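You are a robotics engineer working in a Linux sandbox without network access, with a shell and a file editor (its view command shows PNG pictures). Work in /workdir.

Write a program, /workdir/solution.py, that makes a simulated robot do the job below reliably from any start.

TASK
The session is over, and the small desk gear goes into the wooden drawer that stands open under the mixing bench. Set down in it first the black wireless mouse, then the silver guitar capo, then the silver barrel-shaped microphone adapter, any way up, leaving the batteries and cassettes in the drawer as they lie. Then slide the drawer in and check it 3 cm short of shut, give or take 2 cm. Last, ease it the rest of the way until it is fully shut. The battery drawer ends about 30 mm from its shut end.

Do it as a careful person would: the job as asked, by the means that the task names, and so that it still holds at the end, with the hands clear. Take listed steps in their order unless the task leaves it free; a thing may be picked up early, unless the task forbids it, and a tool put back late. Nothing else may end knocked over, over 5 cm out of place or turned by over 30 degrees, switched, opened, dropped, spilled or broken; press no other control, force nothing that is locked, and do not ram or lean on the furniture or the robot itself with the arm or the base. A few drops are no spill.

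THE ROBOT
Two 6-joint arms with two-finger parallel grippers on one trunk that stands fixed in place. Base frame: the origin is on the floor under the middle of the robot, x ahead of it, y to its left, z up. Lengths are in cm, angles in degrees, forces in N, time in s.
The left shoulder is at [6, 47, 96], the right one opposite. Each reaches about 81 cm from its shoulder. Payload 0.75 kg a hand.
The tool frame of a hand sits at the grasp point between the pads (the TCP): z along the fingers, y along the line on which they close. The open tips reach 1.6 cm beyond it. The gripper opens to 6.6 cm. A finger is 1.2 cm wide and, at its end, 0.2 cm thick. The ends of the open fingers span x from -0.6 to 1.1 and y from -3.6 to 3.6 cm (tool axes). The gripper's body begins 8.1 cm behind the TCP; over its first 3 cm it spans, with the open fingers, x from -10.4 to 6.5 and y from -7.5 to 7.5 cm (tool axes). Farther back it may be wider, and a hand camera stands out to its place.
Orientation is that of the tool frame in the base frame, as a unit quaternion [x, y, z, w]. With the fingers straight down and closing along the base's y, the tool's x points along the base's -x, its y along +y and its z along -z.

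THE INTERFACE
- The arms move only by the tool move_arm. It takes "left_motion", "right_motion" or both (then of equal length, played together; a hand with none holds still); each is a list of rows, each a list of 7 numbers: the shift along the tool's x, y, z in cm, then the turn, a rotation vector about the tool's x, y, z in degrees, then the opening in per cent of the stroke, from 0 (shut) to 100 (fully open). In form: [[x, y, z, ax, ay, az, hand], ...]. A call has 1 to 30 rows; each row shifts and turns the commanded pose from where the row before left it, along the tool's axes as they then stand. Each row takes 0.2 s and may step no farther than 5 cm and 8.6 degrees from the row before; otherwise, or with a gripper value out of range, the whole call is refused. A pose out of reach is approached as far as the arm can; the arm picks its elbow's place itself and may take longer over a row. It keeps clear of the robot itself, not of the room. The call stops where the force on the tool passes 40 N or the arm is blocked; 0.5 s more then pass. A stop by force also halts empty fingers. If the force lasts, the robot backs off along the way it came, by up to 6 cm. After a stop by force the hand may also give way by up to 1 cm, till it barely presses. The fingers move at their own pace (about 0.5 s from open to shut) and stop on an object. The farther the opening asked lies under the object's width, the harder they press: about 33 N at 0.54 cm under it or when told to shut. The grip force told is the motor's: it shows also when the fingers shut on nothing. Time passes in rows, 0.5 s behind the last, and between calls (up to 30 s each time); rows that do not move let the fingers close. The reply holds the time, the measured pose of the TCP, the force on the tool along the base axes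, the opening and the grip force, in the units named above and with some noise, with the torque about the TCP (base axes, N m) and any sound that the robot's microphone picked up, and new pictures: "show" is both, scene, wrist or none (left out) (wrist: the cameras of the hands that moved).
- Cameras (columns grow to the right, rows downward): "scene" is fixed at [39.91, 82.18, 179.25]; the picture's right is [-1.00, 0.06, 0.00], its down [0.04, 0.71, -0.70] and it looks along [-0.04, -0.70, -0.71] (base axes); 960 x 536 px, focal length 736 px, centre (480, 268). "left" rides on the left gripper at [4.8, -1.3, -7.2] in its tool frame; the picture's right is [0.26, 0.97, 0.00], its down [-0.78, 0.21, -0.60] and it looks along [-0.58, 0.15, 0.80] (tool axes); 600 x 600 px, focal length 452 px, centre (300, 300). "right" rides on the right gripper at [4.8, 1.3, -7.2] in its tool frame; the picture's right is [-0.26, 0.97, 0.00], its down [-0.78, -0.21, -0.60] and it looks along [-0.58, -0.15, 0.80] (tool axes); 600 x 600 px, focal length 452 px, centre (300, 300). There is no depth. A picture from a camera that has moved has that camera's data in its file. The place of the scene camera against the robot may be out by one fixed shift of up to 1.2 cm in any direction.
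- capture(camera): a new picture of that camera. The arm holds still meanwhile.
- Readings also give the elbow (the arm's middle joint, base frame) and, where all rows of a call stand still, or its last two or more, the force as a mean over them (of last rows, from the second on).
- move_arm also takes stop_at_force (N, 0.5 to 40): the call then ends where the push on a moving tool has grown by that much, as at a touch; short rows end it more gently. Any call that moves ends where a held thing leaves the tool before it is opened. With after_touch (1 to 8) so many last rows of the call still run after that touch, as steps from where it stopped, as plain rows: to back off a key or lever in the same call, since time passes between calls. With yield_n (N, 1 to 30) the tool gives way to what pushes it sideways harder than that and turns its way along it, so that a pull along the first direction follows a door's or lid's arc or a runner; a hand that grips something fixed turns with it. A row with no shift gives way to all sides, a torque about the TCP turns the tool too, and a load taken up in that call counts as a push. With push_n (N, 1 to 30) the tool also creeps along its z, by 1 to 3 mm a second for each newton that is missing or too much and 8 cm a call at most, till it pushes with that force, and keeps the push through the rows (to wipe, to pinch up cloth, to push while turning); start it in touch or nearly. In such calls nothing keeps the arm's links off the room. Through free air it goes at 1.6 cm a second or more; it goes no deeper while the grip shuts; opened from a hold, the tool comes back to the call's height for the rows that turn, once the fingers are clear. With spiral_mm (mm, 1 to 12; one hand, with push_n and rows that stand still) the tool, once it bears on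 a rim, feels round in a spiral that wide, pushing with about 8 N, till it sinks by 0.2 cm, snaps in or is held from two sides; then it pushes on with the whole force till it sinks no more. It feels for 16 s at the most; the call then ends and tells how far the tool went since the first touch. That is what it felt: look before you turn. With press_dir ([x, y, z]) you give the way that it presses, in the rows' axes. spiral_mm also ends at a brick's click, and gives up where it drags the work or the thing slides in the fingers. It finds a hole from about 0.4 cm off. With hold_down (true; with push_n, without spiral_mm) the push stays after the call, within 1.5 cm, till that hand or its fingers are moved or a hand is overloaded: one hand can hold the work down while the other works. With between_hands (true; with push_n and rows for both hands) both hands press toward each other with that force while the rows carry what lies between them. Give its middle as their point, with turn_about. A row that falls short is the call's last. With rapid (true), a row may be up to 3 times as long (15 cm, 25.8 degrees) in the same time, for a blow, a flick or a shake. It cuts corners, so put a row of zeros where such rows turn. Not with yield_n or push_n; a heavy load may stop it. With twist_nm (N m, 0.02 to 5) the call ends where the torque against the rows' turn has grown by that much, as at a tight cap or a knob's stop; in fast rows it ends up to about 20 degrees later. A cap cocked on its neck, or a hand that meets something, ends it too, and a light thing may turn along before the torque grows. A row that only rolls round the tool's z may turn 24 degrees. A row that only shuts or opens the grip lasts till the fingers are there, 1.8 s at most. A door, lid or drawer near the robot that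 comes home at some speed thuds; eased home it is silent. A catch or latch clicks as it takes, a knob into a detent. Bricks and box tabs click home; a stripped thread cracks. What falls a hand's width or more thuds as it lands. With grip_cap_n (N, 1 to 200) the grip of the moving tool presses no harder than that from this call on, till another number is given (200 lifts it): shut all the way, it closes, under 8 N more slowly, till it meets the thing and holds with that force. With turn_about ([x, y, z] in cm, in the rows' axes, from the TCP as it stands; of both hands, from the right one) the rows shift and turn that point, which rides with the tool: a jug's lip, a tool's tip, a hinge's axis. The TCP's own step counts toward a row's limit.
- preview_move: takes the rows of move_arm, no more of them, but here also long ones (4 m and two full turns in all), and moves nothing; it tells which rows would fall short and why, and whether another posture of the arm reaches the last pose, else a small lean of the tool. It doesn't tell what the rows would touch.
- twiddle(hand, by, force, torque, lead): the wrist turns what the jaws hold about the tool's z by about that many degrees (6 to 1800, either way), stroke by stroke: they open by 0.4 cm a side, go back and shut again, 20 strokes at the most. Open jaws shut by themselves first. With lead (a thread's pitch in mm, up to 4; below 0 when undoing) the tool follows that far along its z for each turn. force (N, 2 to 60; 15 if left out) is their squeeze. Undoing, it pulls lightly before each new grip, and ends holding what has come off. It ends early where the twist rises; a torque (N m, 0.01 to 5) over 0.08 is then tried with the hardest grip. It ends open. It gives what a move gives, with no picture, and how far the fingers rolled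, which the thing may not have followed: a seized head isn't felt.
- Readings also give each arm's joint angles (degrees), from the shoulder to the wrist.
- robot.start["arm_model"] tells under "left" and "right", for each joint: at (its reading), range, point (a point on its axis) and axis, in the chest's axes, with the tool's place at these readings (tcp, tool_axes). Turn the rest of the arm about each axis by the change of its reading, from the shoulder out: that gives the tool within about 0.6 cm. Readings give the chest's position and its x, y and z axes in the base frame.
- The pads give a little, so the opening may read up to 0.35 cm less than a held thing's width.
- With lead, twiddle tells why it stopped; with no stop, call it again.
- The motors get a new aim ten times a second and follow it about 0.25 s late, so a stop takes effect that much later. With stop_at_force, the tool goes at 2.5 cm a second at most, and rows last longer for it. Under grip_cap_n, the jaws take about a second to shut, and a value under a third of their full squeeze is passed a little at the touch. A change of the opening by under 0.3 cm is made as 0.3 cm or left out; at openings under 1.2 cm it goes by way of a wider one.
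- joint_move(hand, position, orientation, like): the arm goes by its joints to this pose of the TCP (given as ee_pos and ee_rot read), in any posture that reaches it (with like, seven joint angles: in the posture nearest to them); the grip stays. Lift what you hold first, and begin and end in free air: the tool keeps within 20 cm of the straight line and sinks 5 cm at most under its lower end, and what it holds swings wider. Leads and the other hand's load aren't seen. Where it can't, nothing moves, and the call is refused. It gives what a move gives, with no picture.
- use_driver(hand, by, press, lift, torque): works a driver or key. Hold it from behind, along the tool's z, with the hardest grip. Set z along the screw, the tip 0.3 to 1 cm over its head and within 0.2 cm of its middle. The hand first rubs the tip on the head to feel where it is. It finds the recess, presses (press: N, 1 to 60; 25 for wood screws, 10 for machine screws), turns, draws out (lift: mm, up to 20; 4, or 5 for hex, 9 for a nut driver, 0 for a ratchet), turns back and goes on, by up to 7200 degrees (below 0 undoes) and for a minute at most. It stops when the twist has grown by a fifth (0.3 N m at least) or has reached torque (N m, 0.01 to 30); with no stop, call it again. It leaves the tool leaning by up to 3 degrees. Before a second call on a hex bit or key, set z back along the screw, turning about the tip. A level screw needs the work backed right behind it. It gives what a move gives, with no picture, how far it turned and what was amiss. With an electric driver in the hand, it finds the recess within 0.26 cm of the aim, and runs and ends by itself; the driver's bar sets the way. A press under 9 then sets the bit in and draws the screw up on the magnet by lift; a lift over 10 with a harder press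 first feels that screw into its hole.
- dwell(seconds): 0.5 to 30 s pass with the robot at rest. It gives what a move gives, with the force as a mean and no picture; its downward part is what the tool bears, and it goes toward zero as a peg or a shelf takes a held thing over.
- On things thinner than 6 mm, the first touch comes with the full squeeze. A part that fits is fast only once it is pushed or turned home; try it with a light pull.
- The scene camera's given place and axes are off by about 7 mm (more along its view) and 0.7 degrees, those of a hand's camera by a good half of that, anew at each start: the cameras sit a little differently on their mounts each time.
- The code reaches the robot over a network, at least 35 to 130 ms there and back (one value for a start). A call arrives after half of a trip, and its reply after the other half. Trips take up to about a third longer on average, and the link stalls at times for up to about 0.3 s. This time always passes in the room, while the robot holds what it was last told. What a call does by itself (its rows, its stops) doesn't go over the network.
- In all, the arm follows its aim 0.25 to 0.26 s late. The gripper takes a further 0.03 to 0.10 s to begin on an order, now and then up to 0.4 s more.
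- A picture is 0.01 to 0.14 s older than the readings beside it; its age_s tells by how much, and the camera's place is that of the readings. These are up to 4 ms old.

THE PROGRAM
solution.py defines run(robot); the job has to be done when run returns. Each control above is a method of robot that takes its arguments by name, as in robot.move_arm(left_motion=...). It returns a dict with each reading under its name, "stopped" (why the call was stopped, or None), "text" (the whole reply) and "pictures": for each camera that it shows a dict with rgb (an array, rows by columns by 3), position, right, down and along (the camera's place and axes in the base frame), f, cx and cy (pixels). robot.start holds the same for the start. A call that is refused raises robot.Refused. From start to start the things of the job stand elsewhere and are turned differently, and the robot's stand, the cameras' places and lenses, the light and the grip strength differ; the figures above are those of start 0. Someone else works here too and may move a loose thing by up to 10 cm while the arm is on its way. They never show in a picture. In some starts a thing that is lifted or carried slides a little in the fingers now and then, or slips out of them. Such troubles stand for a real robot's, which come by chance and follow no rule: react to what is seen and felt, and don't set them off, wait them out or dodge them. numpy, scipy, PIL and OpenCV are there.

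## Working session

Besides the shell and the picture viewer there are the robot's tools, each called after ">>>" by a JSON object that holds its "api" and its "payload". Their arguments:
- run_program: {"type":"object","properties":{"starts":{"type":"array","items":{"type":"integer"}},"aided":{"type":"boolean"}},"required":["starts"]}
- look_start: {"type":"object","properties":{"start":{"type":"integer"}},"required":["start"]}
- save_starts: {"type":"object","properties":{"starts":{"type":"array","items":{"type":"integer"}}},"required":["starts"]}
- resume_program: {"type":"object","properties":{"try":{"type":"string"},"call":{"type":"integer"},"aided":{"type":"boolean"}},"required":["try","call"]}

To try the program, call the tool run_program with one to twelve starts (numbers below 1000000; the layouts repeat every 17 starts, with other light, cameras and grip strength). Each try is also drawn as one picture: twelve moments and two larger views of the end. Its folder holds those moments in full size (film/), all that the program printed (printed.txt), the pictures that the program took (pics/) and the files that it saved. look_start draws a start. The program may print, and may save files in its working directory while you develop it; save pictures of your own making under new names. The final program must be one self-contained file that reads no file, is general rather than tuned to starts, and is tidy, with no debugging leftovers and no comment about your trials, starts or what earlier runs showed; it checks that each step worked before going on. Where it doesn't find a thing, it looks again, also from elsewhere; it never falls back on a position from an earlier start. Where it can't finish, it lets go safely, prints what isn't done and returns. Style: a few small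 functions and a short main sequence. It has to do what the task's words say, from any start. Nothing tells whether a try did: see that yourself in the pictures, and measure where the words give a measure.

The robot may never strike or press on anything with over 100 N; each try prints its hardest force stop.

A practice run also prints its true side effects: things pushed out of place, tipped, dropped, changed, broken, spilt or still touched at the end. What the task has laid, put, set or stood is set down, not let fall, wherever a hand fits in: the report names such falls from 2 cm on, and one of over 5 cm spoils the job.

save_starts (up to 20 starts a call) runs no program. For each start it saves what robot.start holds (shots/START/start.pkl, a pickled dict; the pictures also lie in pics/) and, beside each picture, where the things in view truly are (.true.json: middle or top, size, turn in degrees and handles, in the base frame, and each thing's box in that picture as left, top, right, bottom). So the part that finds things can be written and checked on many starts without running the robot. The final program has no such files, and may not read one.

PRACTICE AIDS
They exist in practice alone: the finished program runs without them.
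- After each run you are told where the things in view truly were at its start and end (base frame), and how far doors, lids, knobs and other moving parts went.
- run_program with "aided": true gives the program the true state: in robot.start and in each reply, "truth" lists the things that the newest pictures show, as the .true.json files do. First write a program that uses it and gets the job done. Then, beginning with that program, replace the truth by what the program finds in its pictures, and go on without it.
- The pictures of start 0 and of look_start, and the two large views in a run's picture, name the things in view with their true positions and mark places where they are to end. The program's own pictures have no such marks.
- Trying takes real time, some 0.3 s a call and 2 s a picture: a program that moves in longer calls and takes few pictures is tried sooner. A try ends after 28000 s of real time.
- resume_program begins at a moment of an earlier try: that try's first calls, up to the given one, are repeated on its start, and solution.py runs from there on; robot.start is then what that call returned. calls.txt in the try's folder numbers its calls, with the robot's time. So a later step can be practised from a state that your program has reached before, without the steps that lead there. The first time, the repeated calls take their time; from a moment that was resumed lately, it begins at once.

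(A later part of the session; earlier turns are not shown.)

```bash
cd /workdir && cat src/a_head.py src/b_arm.py src/c_cal.py
```

```text
"""Put the mouse, the capo and the adapter into the open drawer, check it short of shut, then shut it.

Lengths are in cm and angles in degrees. A pose is a 4 x 4 matrix, in the base frame unless said otherwise.
The bench frame lies on the floor under the bench's front edge, level with the middle of the drawer;
its x points into the bench.
"""
from collections import namedtuple
from contextlib import suppress
from itertools import combinations

import cv2
import numpy as np
from numpy.lib.stride_tricks import sliding_window_view
from scipy.ndimage import binary_dilation, label, maximum_filter
from scipy.spatial.transform import Rotation

# ---------------------------------------------------------------- geometry

RANDOM = np.random.default_rng(0)


def turn(axes, *angles):
    """Poses that turn about the given moving axes; the angles may be arrays."""
    angles = np.stack(np.broadcast_arrays(*angles), -1)
    poses = np.tile(np.eye(4), (angles[..., 0].size, 1, 1))
    poses[:, :3, :3] = Rotation.from_euler(axes, angles.reshape(len(poses), -1), degrees=True).as_matrix()
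    return poses.reshape(angles.shape[:-1] + (4, 4))


def shift(x=0.0, y=0.0, z=0.0):
    """Poses that only shift; the lengths may be arrays."""
    offsets = np.stack(np.broadcast_arrays(x, y, z), -1)
    poses = np.tile(np.eye(4), offsets.shape[:-1] + (1, 1))
    poses[..., :3, 3] = offsets
    return poses


def carry(poses, points):
    """The points (n x 3) as each of the poses places them."""
    return np.asarray(points) @ np.swapaxes(poses[..., :3, :3], -1, -2) + poses[..., None, :3, 3]


def grid(*axes):
    """All combinations of the values on the axes, one per row."""
    return np.stack(np.meshgrid(*axes, indexing="ij"), -1).reshape(-1, len(axes)).astype(float)


def block(xs, ys, zs, step=0.6):
    """Points that fill a box."""
    return grid(*(np.linspace(a, b, int(np.ceil((b - a) / step)) + 1) for a, b in (xs, ys, zs)))


def heading(poses, axis=0):
    return np.degrees(np.arctan2(poses[..., 1, axis], poses[..., 0, axis]))


def search(cost, bounds, tries=2000, rounds=50, brood=250):
    """The cheapest values between the bounds, and their cost: ever fewer of the best random tries walk downhill."""
    low, high = np.transpose(bounds).astype(float)
    values = RANDOM.uniform(low, high, (tries, len(low)))
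    costs = cost(values)
    for stride, count in zip(np.geomspace(0.2, 0.01, rounds), np.geomspace(brood // 3, 2, rounds).astype(int)):
        best, shape = np.argsort(costs)[:count], (brood // count, count, len(low))
        steps = RANDOM.normal(0, stride, shape) * (RANDOM.random(shape) < 0.35) * (high - low)
        new = np.clip(values[best] + steps, low, high)
        costs = np.vstack([costs[best], cost(new.reshape(-1, len(low))).reshape(-1, count)])
        values, costs = np.vstack([values[None, best], new])[costs.argmin(0), np.arange(count)], costs.min(0)
    return values[costs.argmin()], costs.min()


def excess(values, limit=0.0):
    return np.maximum(values - limit, 0.0)


def hand_turn(yaw, pitch, roll=0.0):
    """Fingers down, then tipped forward by pitch and sideways by roll; forward is at the heading yaw."""
    return turn("ZXY", yaw, roll, 180.0 - np.asarray(pitch))


# ---------------------------------------------------------------- the arms

UPPER_ARM, FOREARM, WRIST_TO_TCP, ELBOW_OFFSET = 30.594, 30.0, 19.97, 11.31
JOINT_LOW = np.array([-150, -80, 22, -140, 12, -165])
JOINT_HIGH = np.array([150, 67.5, 160, 140, 120, 165])
JOINT_EASE = np.array([20, 20, 30, 60, 20, 30])
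JOINT_WEIGHT = np.array([1, 1, 3, 1, 1, 1])
STROKE = 6.6
View = namedtuple("View", "arm joints width picture")


class Hitch(Exception):
    """A step did not work."""


class Arm:
    """One arm. Poses are true ones: the readings, corrected by the calibration in `error`."""

    def __init__(self, robot, side):
        self.robot, self.side, self.reply = robot, side, robot.start
        self.sign = 1 if side == "left" else -1
        self.shoulder = np.array([6.0, 47.0 * self.sign, 96.0])
        self.error = np.zeros(12)  # six joint offsets, then the shift and the turn of the camera on its mount
        self.opening = STROKE
        self.load = []  # points on the thing held, in the tool frame

    def forward(self, joints):
        base, lift, bend, roll, tip, spin = np.moveaxis(joints, -1, 0)
        elbow = shift(*self.shoulder) @ turn("ZY", base, lift + ELBOW_OFFSET) @ shift(z=UPPER_ARM)
        wrist = elbow @ turn("Y", bend - ELBOW_OFFSET) @ shift(z=FOREARM)
        return wrist @ turn("ZYZ", roll, tip, spin) @ shift(z=WRIST_TO_TCP)

    def inverse(self, poses):
        """The joint angles for poses. Out of reach, the elbow comes out bent the wrong way."""
        x, y, z = np.moveaxis(poses[..., :3, 3] - WRIST_TO_TCP * poses[..., :3, 2] - self.shoulder, -1, 0)
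        bend = np.arccos((x * x + y * y + z * z - UPPER_ARM**2 - FOREARM**2) / (2 * UPPER_ARM * FOREARM) + 0j)
        bend, overreach = bend.real, np.abs(bend.imag)
        lift = np.arctan2(np.hypot(x, y), z) - np.arctan2(FOREARM * np.sin(bend), UPPER_ARM + FOREARM * np.cos(bend))
        base, lift, bend = np.degrees([np.arctan2(y, x), lift, bend - overreach])
        m = turn("YZ", -lift - bend, -base) @ poses
        wrist = np.degrees([np.arctan2(m[..., 1, 2], m[..., 0, 2]), np.arccos(np.clip(m[..., 2, 2], -1, 1)),
                            np.arctan2(m[..., 2, 1], -m[..., 2, 0])])
        return np.stack([base, lift - ELBOW_OFFSET, bend + ELBOW_OFFSET, *wrist], -1)

    def strain(self, *poses):
        """A cost that grows where one of the poses has a joint near the end of its range, and steeply beyond."""
        joints = self.inverse(np.array(np.broadcast_arrays(*poses))) - self.error[:6]
        beyond = np.maximum(JOINT_LOW - joints, joints - JOINT_HIGH).max(0)
        return (JOINT_WEIGHT * excess(1 + beyond / JOINT_EASE) ** 2 + 2 * excess(beyond)).sum(-1)

    def read_joints(self):
        return np.delete(self.reply[self.side + "_joint angles"], 2) * [-self.sign, 1, 1, -self.sign, 1, -self.sign]

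    def pose(self):
        return self.forward(self.read_joints() + self.error[:6])

    def width(self):
        return self.reply[self.side + "_width"]

    def follow(self, goals, pace):
        """Go through the goals joint by joint, by at most `pace` cm a row. False if the arm was stopped."""
        path = [self.read_joints()]
        for joints in self.inverse(np.reshape(goals, (-1, 4, 4))) - self.error[:6]:
            way = self.forward(np.linspace(path[-1], joints, 21))[:, :3, 3]
            length = 20 * np.linalg.norm(np.diff(way, axis=0), axis=1).max()
            count = int(max(length / pace, np.abs(joints - path[-1]).sum() / 8) + 0.999)
            path += list(np.linspace(path[-1], joints, count + 1)[1:])
        poses = self.forward(np.array(path + path[-1:]))
        return self.send(np.linalg.inv(poses[:-1]) @ poses[1:])

    def send(self, steps):
        turns = Rotation.from_matrix(steps[:, :3, :3]).as_rotvec(degrees=True)
        rows = np.c_[steps[:, :3, 3], turns, np.full(len(steps), 100 * self.opening / STROKE)].tolist()
        for first in range(0, len(rows), 30):
            self.reply = self.robot.move_arm(**{self.side + "_motion": rows[first:first + 30]})
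            stopped = self.reply["stopped"] or ""
            if len(self.load) and (self.width() < 0.4 or "left the tool" in stopped):
                self.load = []
                raise Hitch("it slipped out of the fingers")
            if stopped:
                return False
        return True

    def route(self, goal, above):
        """Poses on the way to the goal, raised at the shoulder so that the hand and its load pass above a height."""
        start, end = self.inverse(np.array([self.pose(), goal]))
        path = np.linspace(start, end, int(np.abs(end - start).max() / 8) + 2)
        points = np.vstack([HAND_BODY, fingers(np.eye(4), self.opening), *self.load])
        for _ in range(4):
            path[:, 1] -= excess(above - carry(self.forward(path), points)[..., 2].min(1))
        return [*self.forward(path), goal]

    def draw_in(self, goal):
        """Near full stretch, shoulder and elbow moving together read as a hard push; so they take turns."""
        start, end = self.inverse(np.array([self.pose(), goal]))
        turns = [(0, -4, 0, 0, 0, 0), (0, 1.5, 0, 0, 0, 0), (0, 0, 4, 0, -1.5, 0)] * int((min(end[2], 55) - start[2]) / 4)
        if turns:
            self.follow(self.forward(start + np.cumsum(turns, 0)), 3.0)

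    def move(self, goal, pace=3.0, above=0.0):
        for _ in range(6):
            if self.follow(self.route(goal, above), pace):
                return
            self.draw_in(goal)
        raise Hitch(f"the {self.side} arm is held up")

    def settle(self, goal, pace, within):
        """Move, and work against the joints' friction till the hand is that near the goal."""
        for _ in range(8):
            self.move(goal, pace)
            if np.linalg.norm((self.pose() - goal)[:3, 3]) < within:
                return

    def feel(self, goal, direction, step, leeway):
        """Creep along a direction till the hand bears on something near the goal. False if it passes the goal freely."""
        shorts, pushes, stopped = [], [], False
        for _ in range(int(10 / step)):
            shorts.append((goal - self.pose())[:3, 3] @ direction)
            pushes.append(-np.dot(self.reply[self.side + "_wrist_force"], direction))
            if shorts[-1] < -leeway:
                return False
            past = -4 if shorts[-1] < leeway else -8
            if len(shorts) >= -past:
                pressing = stopped or pushes[-1] - pushes[past] > 7 and shorts[-2] - shorts[-1] < step / 2
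                if shorts[past] - shorts[-1] < step or pressing and shorts[-1] < leeway:
                    return True
            stopped = not self.follow(shift(*direction * (step - shorts[-1])) @ goal, 1.0)
        return False

    def grip(self, opening):
        self.opening, self.load = min(opening, STROKE), []
        self.send(np.tile(np.eye(4), (3, 1, 1)))

    def look(self):
        return View(self, self.read_joints(), self.width(), self.robot.capture(camera=self.side)["pictures"][self.side])
# ---------------------------------------------------------------- calibration

ERROR_SPREAD = np.array([2, 0.6, 0.6, 5, 2, 3] + [0.4] * 6)
RIM = np.array([(-0.68, 3.3, -1.37), (-0.09, 3.3, 1.63), (0.92, 3.3, 1.63), (0.92, 3.46, 1.63), (1.33, 4.34, -0.37)])
OPEN_TIPS = np.array([(0.5, 3.3, 1.6), (0.5, -3.3, 1.6)])


def mount(view, error):
    """The camera's pose in the tool frame: x to the right, y down, z along."""
    told = np.eye(4)
    told[:3] = np.transpose([view.picture[key] for key in ("right", "down", "along", "position")])
    return shift(*error[6:9]) @ np.linalg.inv(view.arm.forward(view.joints)) @ told @ turn("XYZ", *error[9:])


def camera(view, error=None):
    error = view.arm.error if error is None else error
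    return view.arm.forward(view.joints + error[:6]) @ mount(view, error)


def project(view, points, pose=None):
    """Columns and rows of the points in a view."""
    seen = carry(np.linalg.inv(camera(view) if pose is None else pose), points)
    return seen[..., :2] / np.maximum(seen[..., 2:], 0.5) * view.picture["f"] + centre_of(view.picture)


def centre_of(picture):
    return np.array([picture["cx"], picture["cy"]]) - 0.5


def sample(image, pixels):
    """The image's values at a table of pixels; there are none outside it."""
    return cv2.remap(image, pixels.astype(np.float32), None, cv2.INTER_LINEAR, borderValue=(np.nan,) * 3)


def brightness(picture):
    return np.log(cv2.cvtColor(picture["rgb"], cv2.COLOR_RGB2GRAY) + np.float32(5))


def find_tips(views):
    """Where the open fingertips show in an arm's views: their dark rims stay while all else changes."""
    image = cv2.GaussianBlur(np.mean([brightness(view.picture) for view in views], 0), (0, 0), 1.0)
    told = mount(views[0], np.zeros(12))
    rim = np.vstack([np.linspace(a, b, count, endpoint=False) for a, b, count in zip(RIM, RIM[1:], (20, 14, 2, 20))])

    def cost(offsets):
        total = 0
        for side in (1, -1):
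            pixels = project(views[0], rim * (1, side, 1) + offsets[:, None], told)
            along = np.gradient(pixels, axis=-2)
            across = 1.5 * along[..., ::-1] * (side, -side) / np.linalg.norm(along, axis=-1, keepdims=True)
            total += np.nan_to_num(sample(image, pixels - across) - sample(image, pixels + across)).mean(-1)
        return total

    return project(views[0], OPEN_TIPS + search(cost, [(-0.9, 0.9)] * 3, 3000, 20)[0], told)


def features(picture):
    """Rays to the picture's key points, and their descriptors."""
    grey = (255 * (cv2.cvtColor(picture["rgb"], cv2.COLOR_RGB2GRAY) / 255) ** 0.7).astype(np.uint8)
    keys, codes = cv2.SIFT_create(1500, contrastThreshold=0.02).detectAndCompute(grey, None)
    if len(keys) < 2:
        return np.zeros((2, 3)), np.zeros((2, 128))
    rays = np.c_[np.array([key.pt for key in keys]) - 0.25 - centre_of(picture), np.full(len(keys), picture["f"])]
    return rays / np.linalg.norm(rays, axis=1, keepdims=True), np.sqrt(codes / codes.sum(1, keepdims=True))


def matches(views):
    """For each point found in two views: the views' numbers and the two rays. The fingers are left out."""
    found = []
    for (i, (rays, codes)), (j, (other_rays, other_codes)) in combinations(enumerate(features(v.picture) for v in views), 2):
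        gaps = 1 - codes @ other_codes.T
        partner, least = gaps.argmin(1), np.partition(gaps, 1, axis=1)
        good = (least[:, 0] < 0.55 * least[:, 1]) & (gaps.argmin(0)[partner] == np.arange(len(gaps)))
        good &= np.linalg.norm(rays - other_rays[partner], axis=1) > 0.01
        found.append(np.c_[np.full((good.sum(), 2), (i, j)), rays[good], other_rays[partner[good]]])
    found = np.vstack(found)
    return found[:, :2].T.astype(int), np.stack([found[:, 2:5], found[:, 5:]])


def calibrate(arms, views):
    """Fit both arms' errors so that rays to the same point meet and the fingertips show where they are."""
    numbers, rays = matches(views)
    own = [[view for view in views if view.arm is arm] for arm in arms]
    tips = [find_tips(part) for part in own]

    def misses(errors):
        errors = errors.reshape(2, -1)
        poses = np.array([camera(view, errors[arms.index(view.arm)]) for view in views])[numbers]
        first, second = (poses[..., :3, :3] @ rays[..., None])[..., 0]
        normals = np.cross(poses[1, :, :3, 3] - poses[0, :, :3, 3], [first, second])
        apart = views[0].picture["f"] * (normals[0] * second).sum(1) / np.sqrt((normals**2).sum((0, 2)))
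        beside = [project(part[0], OPEN_TIPS, mount(part[0], error)) - seen for part, error, seen in zip(own, errors, tips)]
        return np.append(apart, beside)

    errors, spread = np.zeros(24), np.tile(ERROR_SPREAD, 2)
    for scale in np.geomspace(25, 0.8, 16):
        miss = misses(errors)
        slopes = np.transpose([misses(errors + 1e-3 * unit) - miss for unit in np.eye(24)]) / 1e-3
        weighted = slopes.T * np.append((2 * scale * (1 + (miss[:-8] / scale) ** 2)) ** -2, np.ones(8))
        errors = errors - np.linalg.solve(weighted @ slopes + np.diag(spread**-2), weighted @ miss + errors / spread**2)
    arms[0].error, arms[1].error = errors.reshape(2, -1)
    return int((np.abs(misses(errors)) < 1.5).sum())
```

```bash
cd /workdir && cat src/d_world.py src/e_plan.py src/f_desk.py
```

```text
# ---------------------------------------------------------------- shapes

Solid = namedtuple("Solid", "pose box")  # a box is its spans along x, y and z
Grip = namedtuple("Grip", "x y heading width play")  # its middle, closing line, width and leeway along the thing
Thing = namedtuple("Thing", "name height rim likeness solids grips skew roll yields")  # in a frame on what it rests on


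def rim_of(corners):
    """Points round a top view: x, y, the outward normal and how far in the side is rounded there."""
    rows = []
    for (x, y, rounding), following in zip(corners, np.roll(corners, -1, 0)):
        edge = following[:2] - (x, y)
        count = int(np.hypot(*edge) / 0.7) + 1
        rows += [(*(x, y) + edge * (i + 0.5) / count, *edge[::-1] * (1, -1) / np.hypot(*edge), rounding) for i in range(count)]
    return np.array(rows)


def oval(half_x, half_y):
    angles = np.linspace(0, 2 * np.pi, 40, endpoint=False)
    x, y = (half * np.sign(wave) * np.abs(wave) ** 0.84 for half, wave in ((half_x, np.cos(angles)), (half_y, np.sin(angles))))
    return np.c_[x, y, 0.7 * np.hypot(x, y)]


def slab(xs, ys, height, pose=np.eye(4)):
    return Solid(pose, [xs, ys, (0, height)])


MOUSE = Thing("mouse", 3.0, rim_of(oval(2.65, 4.6)), 0.55,
              [slab((-x, x), (-y, y), z) for x, y, z in [(2.75, 1.5, 2.3), (2.3, 3.0, 2.6), (1.4, 4.5, 3.0)]],
              [Grip(0, 0, 0, 5.5, 0.0)], 20, 12, 0.25)
CAPO = Thing("capo", 1.2,
             rim_of([(x, y, 0.26) for x, y in [(3.35, -3), (3.35, 2.95), (-3.3, 2.95), (-3.3, 1.7), (2.25, 1.7), (2.25, -1.35),
                                              (-2.1, -0.3), (-2.3, -1.1), (2.25, -2.2), (2.25, -3)]]), 0.55,
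             [slab((-3.35, 3.35), (1.7, 3), 1.2), slab((2.3, 3.35), (-3, 3), 1.2),
              slab((-2.35, 2.35), (-0.45, 0.45), 1.2, shift(0.05, -1.3) @ turn("Z", -13.7))],
             [Grip(0.3, 0.6, 90, 4.8, 1.2), Grip(-0.5, 2.35, 90, 1.25, 1.2), Grip(2.82, 0.2, 0, 1.05, 0.3)], 18, 8, 1.0)
ADAPTER = Thing("adapter", 1.8, rim_of([(-3.5, -0.88, 0.88), (3.5, -0.88, 0.15), (3.5, 0.88, 0.88), (-3.5, 0.88, 0.15)]), 0.45,
                [slab((-3.5, 3.5), (-0.9, 0.9), 1.8)], [Grip(0, 0, 90, 1.8, 1.0)], 24, 18, 1.0)
THINGS = [MOUSE, CAPO, ADAPTER]

BENCH_TOP, DRAWER_FLOOR, DRAWER_TOP, DRAWER_HALF, FRONT_THICKNESS, FRONT_SET_BACK = 84.0, 71.6, 80.3, 20.0, 2.8, 0.8
FRONT_BOTTOM, HANDLE_HEIGHT, HANDLE_OUT, HANDLE_HALF = 70.2, 75.0, 3.4, 6.0
DECK = Solid(np.eye(4), [(-60, 18.5), (-63, 63), (0, 83.5)])

TIP = np.array([0.5, 0.0, 1.6])
FINGER = np.array([(x, y, 1.6 - back) for back in (0, 0.7, 1.4, 2.2, 3, 4, 5.2, 6.6, 9)
                   for x in np.linspace(max(-0.37 * back, -2.7), min(1 + 0.35 * back, 2.8), 2 + (back > 1))
                   for y in (0, min(0.25 + 0.36 * back, 2.6))])
HAND_BODY = np.vstack([grid((-2.5, 2), np.linspace(-7.5, 7.5, 7), (-10.3, -8.1)), grid((4, 6.5), (-2.6, 2.6), (-9.6, -7.2)),
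                       grid((-11, -7), (-2.4, 2.4), (-14, -10.5)), grid((-4, 3), (-3, 3), (-20, -14))])


def fingers(poses, opening):
    """Points on the fingers of hands at these poses and openings."""
    return np.concatenate([carry(poses @ shift(y=side * opening / 2), FINGER * (1, side, 1)) for side in (1, -1)], -2)


def outline(thing, margin=0.0):
    return np.vstack([carry(pose, block(*np.add(box, (-margin, margin)), 1.5)) for pose, box in thing.solids])


def placed(thing, pose):
    return [Solid(pose @ part, box) for part, box in thing.solids]


def gap(points, solids):
    """How far each set of points keeps from the solids; below 0 it cuts into one."""
    least = np.full(points.shape[:-2], 9.0)
    for pose, box in solids:
        middle, half = np.mean(box, 1), np.ptp(box, axis=1) / 2
        outside = np.abs(carry(np.linalg.inv(pose @ shift(*middle)), points)) - half
        least = np.minimum(least, np.maximum(np.maximum(outside[..., 0], outside[..., 1]), outside[..., 2]).min(-1))
    return least


def crowding(gaps, wanted):
    """A cost: 0 at the wanted gap, 4 at a touch, and steeply more beyond."""
    return 4 * excess(1 - gaps / wanted) ** 2 + 20 * excess(-gaps)


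class Desk:
    """What is known of the bench, the drawer and the things."""

    def __init__(self, frame, opening):
        self.frame, self.opening = frame, opening
        self.contents = []  # solids: what lay in the drawer before
        self.poses = {}  # of the things that lie somewhere, by name

    def front(self):
        return FRONT_SET_BACK - self.opening

    def bench(self):
        return Solid(self.frame, [(0, 99), (-99, 199), (0, BENCH_TOP)])

    def walls(self):
        front, half = self.front(), DRAWER_HALF
        return [Solid(self.frame, [xs, ys, (0, DRAWER_TOP)]) for xs, ys in
                [((front - 4, front + FRONT_THICKNESS), (-half - 4, half + 4)),
                 ((front, 9), (half, half + 4)), ((front, 9), (-half - 4, -half))]]

    def floor(self):
        return Solid(self.frame, [(self.front(), 9), (-DRAWER_HALF, DRAWER_HALF), (0, DRAWER_FLOOR)])

    def in_sight(self, eye, points):
        """Which of the points show from the eye: those below the bench's top only through the drawer's mouth."""
        (eye,), points = carry(np.linalg.inv(self.frame), [eye]), carry(np.linalg.inv(self.frame), points)
        rim, top = (points + (eye - points) * (z - points[..., 2:]) / (eye[2] - points[..., 2:]) for z in (DRAWER_TOP, BENCH_TOP))
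        through = (rim[..., 0] > self.front() + FRONT_THICKNESS) & (np.abs(rim[..., 1]) < DRAWER_HALF)
        return (points[..., 2] > DRAWER_TOP) | through & (np.maximum(rim, top)[..., 0] < -0.3)

    def others(self, but):
        return [(thing, self.poses[thing.name]) for thing in THINGS if thing is not but and thing.name in self.poses]

    def loose(self, but=None):
        """Everything that could be pushed, but for one thing."""
        things = [solid for thing, pose in self.others(but) for solid in placed(thing, pose)]
        return things + self.contents + [Solid(self.frame, [(27, 99), (-99, 199), (0, BENCH_TOP + 9)])]


# ---------------------------------------------------------------- planning

Plan = namedtuple("Plan", "cost arm helper grasp opening width held release")
GRASP_BOUNDS = [(0, 0.999), (-1, 1), (-180, 180), (-25, 65), (-25, 25), (1.2, 4.8)]
CARRY_HEIGHT = 4.0


def level_of(pose):
    return BENCH_TOP if pose[2, 3] > DRAWER_TOP else DRAWER_FLOOR


def raised(hands, level, height):
    """The hands, which work at a level, moved straight up to work that high over the bench."""
    return shift(z=BENCH_TOP + height - level) @ hands


def hovering(hands, level):
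    """Where the hands stand back from their work so that their cameras show it."""
    return raised(hands, level, 0) @ shift(1, 0, -5 / np.maximum(-hands[..., 2, 2], 0.5))


def hand_cost(desk, thing, hands, opening, level):
    """For the hand's nearness to all but the thing; its fingers may touch what the thing rests on."""
    rest, others = (desk.bench(), [DECK]) if level > DRAWER_TOP else (desk.floor(), [DECK, desk.bench(), *desk.walls()])
    others += desk.loose(but=thing)
    return crowding(gap(fingers(hands, opening), others), 1.5) + crowding(gap(carry(hands, HAND_BODY), others + [rest]), 2.0)


def grasps(desk, arm, thing, poses, level, values):
    """Hand poses that take the thing; their openings; the widths held; its poses once the fingers shut; the costs."""
    choice, along, yaw, pitch, roll, room = values.T
    grip = Grip(*np.array(thing.grips)[(choice * len(thing.grips)).astype(int)].T)
    middles = poses @ shift(grip.x, grip.y, thing.height / 2) @ turn("Z", grip.heading) @ shift(y=along * grip.play)
    middle, skew = shift(*middles[:, :3, 3].T), (yaw - heading(middles)) % 180 - 90
    opening = np.minimum(grip.width + room, STROKE)
    hands = middle @ hand_turn(yaw, pitch, roll) @ shift(*-TIP)
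    lowest = fingers(hands, opening)[..., 2].min(-1)
    bite = np.minimum((lowest - level - 0.1) / np.maximum(-hands[:, 2, 2], 0.1), 1.6)
    hands = hands @ shift(z=bite)
    cost = (skew / thing.skew) ** 2 + (roll / thing.roll) ** 2 + (pitch / 45) ** 2 + 0.3 * along**2 + crowding(bite, 0.6)
    cost += arm.strain(hands, raised(hands, level, CARRY_HEIGHT), hovering(hands, level))
    cost += hand_cost(desk, thing, hands, opening, level)
    cost += crowding(gap(fingers(hands, opening), placed(thing, poses)), 1.2)
    return hands, opening, grip.width, middle @ turn("Z", thing.yields * skew) @ np.linalg.inv(middle) @ poses, cost


def releases(desk, arm, thing, hands, poses, width, level, values):
    """For hands that took the thing at these poses: hand poses that set it down; its poses then; the costs."""
    x, y, yaw, tip, roll = values.T
    facing = turn("Z", 90 - heading(hands, axis=1)) @ shift(*-poses[:, :3, 3].T)
    spots = shift(*(desk.frame @ shift(x, y, level))[:, :3, 3].T)
    lying, tilting = spots @ turn("Z", yaw) @ facing @ poses, spots @ turn("ZXY", yaw, roll, tip) @ facing
    hands, opening = tilting @ hands, np.minimum(width + 1.2, STROKE)
    lowest = carry(tilting @ poses, outline(thing))[..., 2].min(-1)
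    touch = np.minimum(lowest, fingers(hands, opening)[..., 2].min(-1))
    hands = shift(z=level - touch) @ hands
    cost = (tip**2 + roll**2) / 20**2 + (level - touch) ** 2 + arm.strain(hands, raised(hands, level, CARRY_HEIGHT))
    cost += hand_cost(desk, thing, hands, opening, level)
    others = desk.loose(but=thing) + ([desk.bench(), *desk.walls()] if level < DRAWER_TOP else [])
    return hands, lying, cost + crowding(gap(carry(lying, outline(thing)), others), 2.0)


def plan_move(desk, thing, arm, helper=None):
    """The arm's best way to bring the thing into the drawer, or to a place on the bench where the helper can take it."""
    pose = desk.poses[thing.name]
    level = BENCH_TOP if helper else DRAWER_FLOOR
    area = [(4.5, 20), (-22, 30)] if helper else [(desk.front(), 0), (-DRAWER_HALF, DRAWER_HALF)]
    bounds = GRASP_BOUNDS + area + [(-180, 180), (-40, 40), (-40, 40)] + GRASP_BOUNDS * bool(helper)

    def plans(values):
        grasp, opening, width, gripped, cost = grasps(desk, arm, thing, pose, level_of(pose), values[:, :6])
        release, lying, more = releases(desk, arm, thing, grasp, gripped, width, level, values[:, 6:11])
        cost += more + ((arm.inverse(release) - arm.inverse(grasp))[:, 3:] ** 2).sum(1) / 120**2
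        if helper:
            cost += 3 + grasps(desk, helper, thing, lying, level, values[:, 11:])[-1]
        return cost, grasp, opening, width, np.linalg.inv(grasp) @ gripped, release

    values, cost = search(lambda values: plans(values)[0], bounds)
    return Plan(cost, arm, helper, *(part[0] for part in plans(values[None])[1:]))


def choose_plan(desk, thing, arms):
    """The best move by either arm; where both find it hard, one may pass the thing to the other."""
    plans = [plan_move(desk, thing, arm) for arm in arms]
    if min(plan.cost for plan in plans) > 9 and level_of(desk.poses[thing.name]) == BENCH_TOP:
        plans += [plan_move(desk, thing, *pair) for pair in (arms, arms[::-1])]
    return min(plans, key=lambda plan: plan.cost)


# ---------------------------------------------------------------- seeing the bench and the drawer


def straight_edges(views):
    """The straight edges seen from above: for both ends of each, the camera's place and a ray that sinks by 1."""
    places, rays = [], []
    for view in views:
        grey = (255 * (cv2.cvtColor(view.picture["rgb"], cv2.COLOR_RGB2GRAY) / 255) ** 0.6).astype(np.uint8)
        ends = cv2.createLineSegmentDetector().detect(grey)[0]
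        ends = np.zeros((0, 2, 2)) if ends is None else ends.reshape(-1, 2, 2)
        ends = ends[np.linalg.norm(ends[:, 0] - ends[:, 1], axis=1) > 35] - centre_of(view.picture)
        found = np.insert(ends / view.picture["f"], 2, 1, axis=2) @ camera(view)[:3, :3].T
        rays += list(found[(found[..., 2] < -0.3).all(1)].reshape(-1, 3))
        places += [camera(view)[:3, 3]] * (len(rays) - len(places))
    places, rays = np.reshape(places, (-1, 3)), np.reshape(rays, (-1, 3))
    return places, rays / -rays[:, 2:]


def at_height(edges, height):
    places, rays = edges
    return places + rays * (places[:, 2:] - height)


def support(edges, frames, lines, blur):
    """How much of the edges runs along level lines: each is a height, the axis it crosses, where, and its span."""
    total = 0
    for height, axis, place, low, high in lines:
        ends = carry(np.linalg.inv(frames), at_height(edges, height))
        place, low, high = (np.reshape(value, (-1, 1)) for value in (place, low, high))
        off, along = (ends[..., axis] - place) / blur, np.clip(ends[..., 1 - axis], low, high)
        length = np.abs(along[..., ::2] - along[..., 1::2])
        total += (np.sqrt(length) * np.exp(-(off[..., ::2] ** 2 + off[..., 1::2] ** 2) / 2)).sum(-1)
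    return total


def desk_lines(opening):
    front, half = FRONT_SET_BACK - opening, DRAWER_HALF
    bench = [(BENCH_TOP, 0, 0, -60, 60), (BENCH_TOP - 3, 0, 0, -60, 60)]
    fronts = [(DRAWER_TOP - lower, 0, front + back, -half - 3, half + 3) for lower, back in ((0, 0), (0, 2), (0.9, 2.8))]
    sides = [(height, 1, side * (half + out), front, 0) for side in (1, -1)
             for height, out in ((DRAWER_TOP - 0.9, 0.8), (DRAWER_TOP - 0.9, 0), (DRAWER_FLOOR, 0))]
    return bench, fronts, sides


def find_desk(views):
    """The bench with its open drawer, or None. Any edge may be the bench's; the drawer has to fit to it."""
    edges = straight_edges(views)
    first, second = at_height(edges, BENCH_TOP).reshape(-1, 2, 3).transpose(1, 0, 2)
    yaws = np.degrees(np.arctan2(*(second - first).T[1::-1])) % 180 - 90
    distances = (turn("Z", yaws)[:, :3, 0] * first).sum(1)
    guesses = np.c_[yaws, distances][(distances > 30) & (distances < 75)]

    def frames(yaw, distance, side=0.0):
        return turn("Z", yaw) @ shift(distance, side)

    def fit(yaw, distance, side, opening, blur):
        return support(edges, frames(yaw, distance, side), sum(desk_lines(opening), []), blur)

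    found, sides, openings = [], np.arange(-45, 45, 0.5), np.arange(8, 32, 0.5)
    for yaw, distance in guesses[np.argsort(-support(edges, frames(*guesses.T), desk_lines(0)[0], 0.6))[:40]]:
        side = sides[support(edges, frames(yaw, distance, sides), desk_lines(20)[2], 0.6).argmax()]
        opening = openings[support(edges, frames(yaw, distance, side), desk_lines(openings)[1], 0.6).argmax()]
        found.append((yaw, distance, side, opening))
    if not found:
        return None
    best = np.array(found[fit(*np.transpose(found), 0.6).argmax()])
    best = search(lambda values: -fit(*values.T, 0.35), np.c_[best - 2, best + 2], 300, 20, 60)[0]
    parts = [support(edges, frames(*best[:3]), lines, 0.5)[0] for lines in desk_lines(best[3])]
    return Desk(frames(*best[:3]), best[3]) if min(parts) > 12 else None


def measure_opening(desk, views):
    """How far the nearly shut drawer stands open, by its front's lower edge and its handle against the bench's edge."""
    slips, openings = grid(np.arange(-1, 1, 0.1), np.arange(-1, 10, 0.1)).T
    front = FRONT_SET_BACK - openings
    lines = [(FRONT_BOTTOM, 0, front, -DRAWER_HALF, DRAWER_HALF)]
    lines += [(HANDLE_HEIGHT, 0, front - HANDLE_OUT + side, -HANDLE_HALF, HANDLE_HALF) for side in (-0.45, 0.45)]
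    fits = support(straight_edges(views), desk.frame @ shift(slips), lines + desk_lines(0)[0], 0.25)
    return openings[fits.argmax()]
```

```bash
cd /workdir && cat src/g_things.py src/h_look.py src/i_stow.py src/j_shut.py
```

```text
# ---------------------------------------------------------------- seeing the things

WORK_AREA = [(1.2, 25), (-33, 42)]
CELL, REACH = 0.2, 0.2  # of maps; and how far to both sides of an outline its edge is measured


def cues(view, blur, others=()):
    """Redness, greenness and brightness, all as logarithms; there are none where the fingers or other things show."""
    red, green, blue = cv2.split(np.log(cv2.GaussianBlur(view.picture["rgb"].astype(np.float32), (0, 0), blur) + 4))
    image = cv2.merge([red - blue, 2 * green - red - blue, green])
    covers = list(project(view, fingers(np.eye(4), view.width).reshape(2, -1, 3), mount(view, view.arm.error)))
    for points in (carry(pose, outline(thing, 0.4)) for thing, pose in others):
        if carry(np.linalg.inv(camera(view)), points)[:, 2].min() > 1:
            covers.append(project(view, points))
    for pixels in covers:
        cv2.fillConvexPoly(image, cv2.convexHull(pixels.astype(np.int32)), (np.nan,) * 3)
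    return image


def edge_map(desk, views, area, height, others=()):
    """Places on a level area of the bench frame, and how sharply each cue changes there in most views."""
    xs, ys = (np.arange(low, high, CELL) for low, high in area)
    places = grid(xs, ys, [height]).reshape(len(xs), len(ys), 3)
    points, maps = carry(desk.frame, places), []
    for view in views:
        plan = sample(cues(view, 1.0, others), project(view, points))
        plan[~desk.in_sight(camera(view)[:3, 3], points)] = np.nan
        maps.append(np.ptp(sliding_window_view(np.pad(plan, [(1, 1), (1, 1), (0, 0)], "edge"), (3, 3), (0, 1)), axis=(3, 4)))
    return places, np.ma.median(np.ma.masked_invalid(maps), axis=0).filled(0)


def find_contents(desk, views):
    """Boxes round what lies in the open part of the drawer."""
    area = [(desk.front() + FRONT_THICKNESS + 1.5, -1), (1 - DRAWER_HALF, DRAWER_HALF - 1)]
    places, edges = edge_map(desk, views, area, DRAWER_FLOOR + 0.7)
    coloured = np.hypot(edges[..., 0], edges[..., 1]) > 0.45
    groups, count = label(binary_dilation(coloured, iterations=int(2.5 / CELL)))
    members = [places[coloured & (groups == number + 1)] for number in range(count)]
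    return [slab(*np.c_[part.min(0), part.max(0)][:2], DRAWER_FLOOR + 1.5, desk.frame)
            for part in members if len(part) * CELL**2 > 2]


def silhouette(thing, eyes):
    """Points on the thing's outline as each eye sees it, and their normals, in the thing's frame."""
    outward, rounding, rise = np.insert(thing.rim[:, 2:4], 2, 0, axis=1), thing.rim[:, 4:], thing.height / 2
    middles = np.insert(thing.rim[:, :2], 2, rise, axis=1) - rounding * outward
    sight = eyes[:, None] - middles
    out, up = sight[..., 2:], -(sight * outward).sum(-1, keepdims=True)
    points = middles + (rounding**2 * out * outward + rise**2 * up * (0, 0, 1)) / np.hypot(rounding * out, rise * up)
    return points, (out * outward + up * (0, 0, 1)) / np.hypot(out, up)


def match(desk, thing, views, guess, radius, spin):
    """The pose near the guess at which the thing's outline best runs along edges with wood outside, and how well."""
    middle = carry(guess, [(0, 0, thing.height / 2)])
    shown = [view for view in views if desk.in_sight(camera(view)[:3, 3], middle)[0]
             and (np.abs(project(view, middle) - centre_of(view.picture)) < 1.1 * centre_of(view.picture)).all()]
    sights = []
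    for view in sorted(shown, key=lambda view: np.linalg.norm(camera(view)[:3, 3] - middle))[:5]:
        scale = view.picture["f"] / np.linalg.norm(camera(view)[:3, 3] - middle)
        sights.append((view, camera(view), cues(view, 0.4 * REACH * scale, desk.others(thing))))
    if not sights:
        return guess, 0.0

    def poses(values):
        return shift(*values.T[:3]) @ guess @ turn("Z", values[:, 3])

    def fits(values):
        back, parts = np.linalg.inv(poses(values)), []
        for view, eye, image in sights:
            points, normals = silhouette(thing, (back @ eye)[:, :3, 3])
            outer, inner = (sample(image, project(view, points + side * normals, back @ eye)) for side in (REACH, -REACH))
            parts.append(np.tanh((outer - inner)[..., 0] / 0.2) / 2 + np.tanh(np.abs(outer - inner)[..., 2] / 0.3) / 2)
        return np.hstack(parts)

    bounds = [(-radius, radius), (-radius, radius), (-0.8, 0.8), (-spin, spin)]
    values = search(lambda values: 4 * values[:, 2] ** 2 - np.nansum(fits(values) - 0.2, 1), bounds, int(600 * radius), 25, 120)[0]
    best = fits(values[None])
    return poses(values[None])[0], np.nansum(best) / max(np.isfinite(best).sum(), 0.6 * len(thing.rim))


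def busy_places(desk, thing, views, area, level):
    """Poses at the few places of an area that have the most edges round them, and nothing else that is known."""
    places, edges = edge_map(desk, views, area, level + 1, desk.others(thing))
    edges[gap(carry(desk.frame, places)[..., None, :], desk.contents) < 0.3] = 0
    busy = cv2.GaussianBlur(np.tanh(edges[..., 0] / 0.25) ** 2 + np.tanh(edges[..., 2] / 0.35) ** 2, (0, 0), 2 / CELL,
                            borderType=cv2.BORDER_CONSTANT)
    peaks = (busy == maximum_filter(busy, int(4 / CELL))) & (busy > 0.15)
    return [desk.frame @ shift(x, y, level) for x, y, _ in places[peaks][np.argsort(-busy[peaks])[:4]]]


def find_thing(desk, thing, views):
    """Note where the views show the thing, on the bench or in the drawer. False if they don't."""
    floor = [(desk.front() + FRONT_THICKNESS + 0.5, 0), (0.5 - DRAWER_HALF, DRAWER_HALF - 0.5)]
    guesses = busy_places(desk, thing, views, WORK_AREA, BENCH_TOP) + busy_places(desk, thing, views, floor, DRAWER_FLOOR)
    sides = [np.eye(4), np.diag([1, -1, 1, 1])] if thing is CAPO else [np.eye(4)]
    found = [match(desk, thing, views, guess @ side, 3.5, 180) for guess in guesses for side in sides]
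    found = [(pose, score) for pose, score in found if score > thing.likeness]
    if found:
        last = desk.poses.get(thing.name)
        pose, _ = max(found, key=lambda f: f[1] - (0 if last is None else 0.01 * min(np.linalg.norm((f[0] - last)[:3, 3]), 15)))
        desk.poses[thing.name] = shift(z=level_of(pose) - pose[2, 3]) @ pose
    return bool(found)


# ---------------------------------------------------------------- looking

SURVEY = [(38, 46, 106, 5, 12, 0), (48, 34, 102, -10, 22, 10), (28, 26, 110, -10, -5, 0), (48, 32, 102, -80, 15, 0),
          (36, 20, 112, -45, 15, -15), (26, 10, 108, -15, 8, 12), (44, 14, 104, -25, 28, 10), (40, 24, 102, 40, 10, 10)]
STANDPOINTS = [shift(), shift(-3, 0, 5), shift(-7, 0, 1)]
CLEAR = BENCH_TOP + 7


def park(arm):
    home = shift(30, 50 * arm.sign, 108) @ hand_turn(0, 5)
    if np.linalg.norm((arm.pose() - home)[:3, 3]) > 4:
        arm.move(home, above=CLEAR + 5)


def survey(arms, standpoint):
    """Each hand in turn looks over the place in front of the robot from several sides."""
    views = []
    for arm in arms:
        park(arm)
    for arm in arms:
        arm.grip(STROKE)
        for x, y, z, yaw, pitch, roll in SURVEY:
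            arm.move(standpoint @ shift(x, arm.sign * y, z) @ hand_turn(arm.sign * yaw, pitch, arm.sign * roll))
            views.append(arm.look())
        park(arm)
    return views


def vantage(arm, target, aside):
    """A hand pose whose camera looks down on the target, turned aside from the arm's own direction."""
    yaw = np.degrees(np.arctan2(*(target - arm.shoulder)[1::-1])) + aside

    def poses(values):
        return shift(*target) @ hand_turn(*(values + (yaw, -20, 0)).T) @ shift(7.5, -2 * arm.sign, -14)

    def cost(values):
        return arm.strain(poses(values)) + ((values / (30, 30, 20)) ** 2).sum(1)

    return poses(search(cost, [(-60, 60), (-5, 65), (-25, 25)], 500, 12, 100)[0])


def look_at(arm, target):
    """Two views of a place, from its two sides."""
    views = []
    arm.opening = STROKE
    for aside in (-35, 35):
        arm.move(vantage(arm, np.maximum(target, (-np.inf, -np.inf, DRAWER_TOP)), aside), above=CLEAR)
        views.append(arm.look())
    return views


def explore(arms):
    """Calibrate the arms; find the bench, the drawer, what it holds and the three things."""
    views = []
    for standpoint in STANDPOINTS:
        views += survey(arms, standpoint)
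        calibrate(arms, views[-2 * len(SURVEY):])
        desk = find_desk(views)
        if desk:
            desk.contents = find_contents(desk, views)
            if all(find_thing(desk, thing, views) for thing in THINGS):
                return desk
    raise Hitch("the drawer or one of the things is not to be seen")


def locate(arms, desk, thing, arm):
    """Find the thing anew: first with this arm where it last was, then everywhere."""
    return (find_thing(desk, thing, look_at(arm, desk.poses[thing.name][:3, 3]))
            or any(find_thing(desk, thing, survey(arms, standpoint)) for standpoint in STANDPOINTS[:2]))


# ---------------------------------------------------------------- stowing

DOWN = np.array([0.0, 0.0, -1.0])


def lower(arm, hand, level):
    """From above, bring the hand straight down until it or its load rests on the level."""
    arm.settle(raised(hand, level, 2), 1.5, 0.25)
    if level < BENCH_TOP:
        arm.move(shift(z=7) @ hand, 1.5)
        arm.settle(shift(z=2) @ hand, 1.0, 0.25)
    if arm.feel(hand, DOWN, 0.4, 1.1):
        arm.move(shift(z=0.8) @ arm.pose())


def rise(arm, level, pace):
    """Straight up from a level, till the hand and its load are over the bench."""
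    start = arm.pose()
    lowest = carry(start, np.vstack([fingers(np.eye(4), arm.opening), *arm.load]))[:, 2].min()
    for height in np.arange(BENCH_TOP + CARRY_HEIGHT - lowest, 0.5, -7)[::-1]:
        arm.move(shift(z=height) @ start, pace)


def pick(desk, thing, plan, wary):
    """Take the thing; when wary, first make sure from close by that it still lies there."""
    arm, pose = plan.arm, desk.poses[thing.name]
    level = level_of(pose)
    arm.opening = plan.opening
    arm.move(hovering(plan.grasp, level), above=BENCH_TOP + CARRY_HEIGHT + 1)
    arm.settle(hovering(plan.grasp, level), 1.5, 0.5)
    if wary and level == BENCH_TOP and match(desk, thing, [arm.look()], pose, 1.2, 10)[1] < thing.likeness - 0.05:
        raise Hitch("it no longer seems to lie there")
    lower(arm, plan.grasp, level)
    arm.grip(0)
    if abs(arm.width() - plan.width) > 0.7:
        arm.grip(plan.opening)
        raise Hitch("the fingers did not close on it properly")
    arm.load = [carry(plan.held, outline(thing))]
    rise(arm, level, 1.0)


def put(desk, arm, hand, level):
    """Carry the load over the bench for as long as the arm can, set it down with the hand at this pose, and rise."""
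    above = raised(hand, level, CARRY_HEIGHT)
    if level < BENCH_TOP:
        behind = 4 - (np.linalg.inv(desk.frame) @ hand)[0, 3]
        ways = shift(*np.outer(desk.frame[:3, 0], np.arange(0, behind))) @ above
        arm.move(ways[arm.strain(ways) < arm.strain(above) + 0.5][-1], 2.0, BENCH_TOP + CARRY_HEIGHT - 0.5)
    arm.move(above, 2.0, BENCH_TOP + CARRY_HEIGHT - 0.5)
    lower(arm, hand, level)
    arm.grip(arm.width() + 1.2)
    rise(arm, level, 1.5)


def transfer(desk, thing, plan, wary):
    """Carry out a plan, and note where the thing is then to be expected. False if something came between."""
    arm, level, taken = plan.arm, level_of(desk.poses[thing.name]), False
    try:
        pick(desk, thing, plan, wary)
        put(desk, arm, plan.release, BENCH_TOP if plan.helper else DRAWER_FLOOR)
    except Hitch as hitch:
        print(f"{thing.name}: {hitch}")
        if arm.load:
            put(desk, arm, plan.grasp, level)
        elif arm.opening == 0:
            under = arm.pose() @ plan.held
            height = BENCH_TOP if (np.linalg.inv(desk.frame) @ under)[0, 3] > 0 else DRAWER_FLOOR
            desk.poses[thing.name] = shift(*under[:2, 3], height) @ turn("Z", heading(under))
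        rise(arm, level, 1.5)
        return False
    lying = plan.release @ plan.held
    desk.poses[thing.name] = shift(*lying[:2, 3], level_of(lying)) @ turn("Z", heading(lying))
    return True


def stow(arms, desk, thing):
    """Set the thing down in the drawer, trying again where it was moved, missed or lost on the way."""
    missed_at = None
    for _ in range(10):
        plan = choose_plan(desk, thing, arms)
        arm, planned_for = plan.arm, desk.poses[thing.name]
        park(arms[1 - arms.index(arm)])
        if not locate(arms, desk, thing, arm):
            raise Hitch("it is not to be seen")
        pose = desk.poses[thing.name]
        if np.linalg.norm((pose - planned_for)[:3, 3]) > 3:
            continue
        plan = plan_move(desk, thing, arm, plan.helper)
        if plan.cost > (40 if level_of(pose) == BENCH_TOP else 15):
            if level_of(pose) == DRAWER_FLOOR:
                return print(f"{thing.name}: it fell into the drawer, and stays where the fingers cannot get at it")
            raise Hitch("the fingers cannot get at it")
        wary = missed_at is None or np.linalg.norm((pose - missed_at)[:3, 3]) > 1.5
        if not transfer(desk, thing, plan, wary):
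            missed_at = pose
        elif not plan.helper:
            locate(arms, desk, thing, arm)
            if level_of(desk.poses[thing.name]) == DRAWER_FLOOR:
                return
    raise Hitch("it could not be brought into the drawer")


# ---------------------------------------------------------------- the drawer

CHECK_AT = 3.0


class Push:
    """A way for one hand to slide the drawer in, with its shut fingertips on the front beside the handle."""

    def __init__(self, desk, arm):
        self.desk, self.arm, self.length = desk, arm, desk.opening
        self.values, self.cost = search(self.costs, [(-18, 18), (74, 78), (-60, 60), (5, 70), (-60, 60), (20, 70)], 1000, 25)

    def hands(self, openings, values=None):
        """The hand's poses at these openings: it turns from a first yaw and pitch to a last as it goes."""
        side, height, *angles = (self.values if values is None else values).T
        share = np.clip(np.divide(openings, self.length), 0, 1)
        yaw, pitch = (last + share * (first - last) for first, last in zip(angles[:2], angles[2:]))
        return self.desk.frame @ shift(FRONT_SET_BACK - openings, side, height) @ hand_turn(yaw, pitch) @ shift(z=-TIP[2])

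    def costs(self, values):
        frame, openings = self.desk.frame, np.linspace(self.length + 2.5, -0.5, 5)
        hands = self.hands(openings[:, None], values)
        cost = (((values - (0, 76.5, 0, 45, 0, 55)) / (20, 2, 60, 40, 40, 20)) ** 2).sum(1)
        cost += self.arm.strain(*hands, shift(z=12) @ hands[0]) + (excess(90 - self.arm.inverse(hands)[..., 2].min(0)) / 20) ** 2
        for hand, face in zip(hands, FRONT_SET_BACK - np.minimum(openings, self.length)):
            body = carry(hand, HAND_BODY)
            top = Solid(frame, [(0, 99), (-99, 199), (BENCH_TOP - 3, BENCH_TOP)])
            handle = slab((face - HANDLE_OUT - 0.6, face), (-HANDLE_HALF - 1, HANDLE_HALF + 1), HANDLE_HEIGHT + 1, frame)
            cost += crowding(gap(np.concatenate([fingers(hand, 0.0), body], 1), [DECK, top, handle]), 2.0)
            cost += crowding(gap(body, [slab((face, 9), (-24, 24), DRAWER_TOP, frame)]), 2.0)
        return cost

    def reached(self):
        """The opening at which the front would touch the fingertips."""
        return FRONT_SET_BACK - carry(np.linalg.inv(self.desk.frame), fingers(self.arm.pose(), 0.0))[:, 0].max()

    def approach(self):
        start = self.hands(self.desk.opening + 2.5)
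        self.arm.opening = 0.0
        self.arm.move(shift(z=12) @ start, above=CLEAR - 3)
        self.arm.settle(start, 1.5, 0.3)

    def slide(self, opening, pace):
        """Push steadily till the fingertips have come to an opening."""
        for _ in range(8):
            if self.reached() > opening + 0.25:
                self.arm.follow(self.hands(np.arange(opening, self.reached() - 0.1, pace)[::-1]), 1.0)

    def withdraw(self):
        """Draw back, and measure from above how far the drawer stands open."""
        self.arm.move(self.hands(self.reached() + 4), 1.5)
        self.arm.move(shift(z=10) @ self.arm.pose())
        self.desk.opening = measure_opening(self.desk, look_at(self.arm, carry(self.desk.frame, [(-3, 0, DRAWER_TOP)])[0]))


def check_drawer(desk, push):
    """Slide the drawer in and halt it short of shut."""
    aim = CHECK_AT
    for _ in range(3):
        push.approach()
        push.slide(aim + 3, 0.5)
        push.slide(aim, 0.25)
        felt = push.reached()
        push.withdraw()
        seen, desk.opening = desk.opening, max(desk.opening, felt)
        if seen < CHECK_AT + 1.5 and felt < CHECK_AT + 1.5:
            return print(f"drawer: halted {seen:.1f} cm short of shut")
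        aim = max(aim - 1, CHECK_AT - 1.2)
    raise Hitch(f"it stands {desk.opening:.1f} cm open")


def shut_drawer(desk, push):
    """Ease the drawer in until it bears on its end."""
    for _ in range(3):
        push.approach()
        push.slide(1.8, 0.25)
        home = push.arm.feel(push.hands(0.0), desk.frame[:3, 0], 0.15, 1.3)
        push.withdraw()
        if home and desk.opening < 0.5:
            return print("drawer: shut")
    raise Hitch(f"it stands {desk.opening:.1f} cm open")


# ---------------------------------------------------------------- the job


def run(robot):
    arms = [Arm(robot, "left"), Arm(robot, "right")]
    to_do = [f"setting the {thing.name} down in the drawer" for thing in THINGS] + ["checking the drawer", "shutting it"]
    try:
        desk = explore(arms)
        for thing in THINGS:
            stow(arms, desk, thing)
            to_do.pop(0)
        push = min((Push(desk, arm) for arm in arms), key=lambda push: push.cost)
        park(arms[1 - arms.index(push.arm)])
        for step in (check_drawer, shut_drawer):
            step(desk, push)
            to_do.pop(0)
    except (Hitch, robot.Refused) as hitch:
        print(f"Stopped: {hitch}. Not done: {', '.join(to_do)}.")
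    for arm in arms:
        with suppress(Hitch, robot.Refused):
            park(arm)
```

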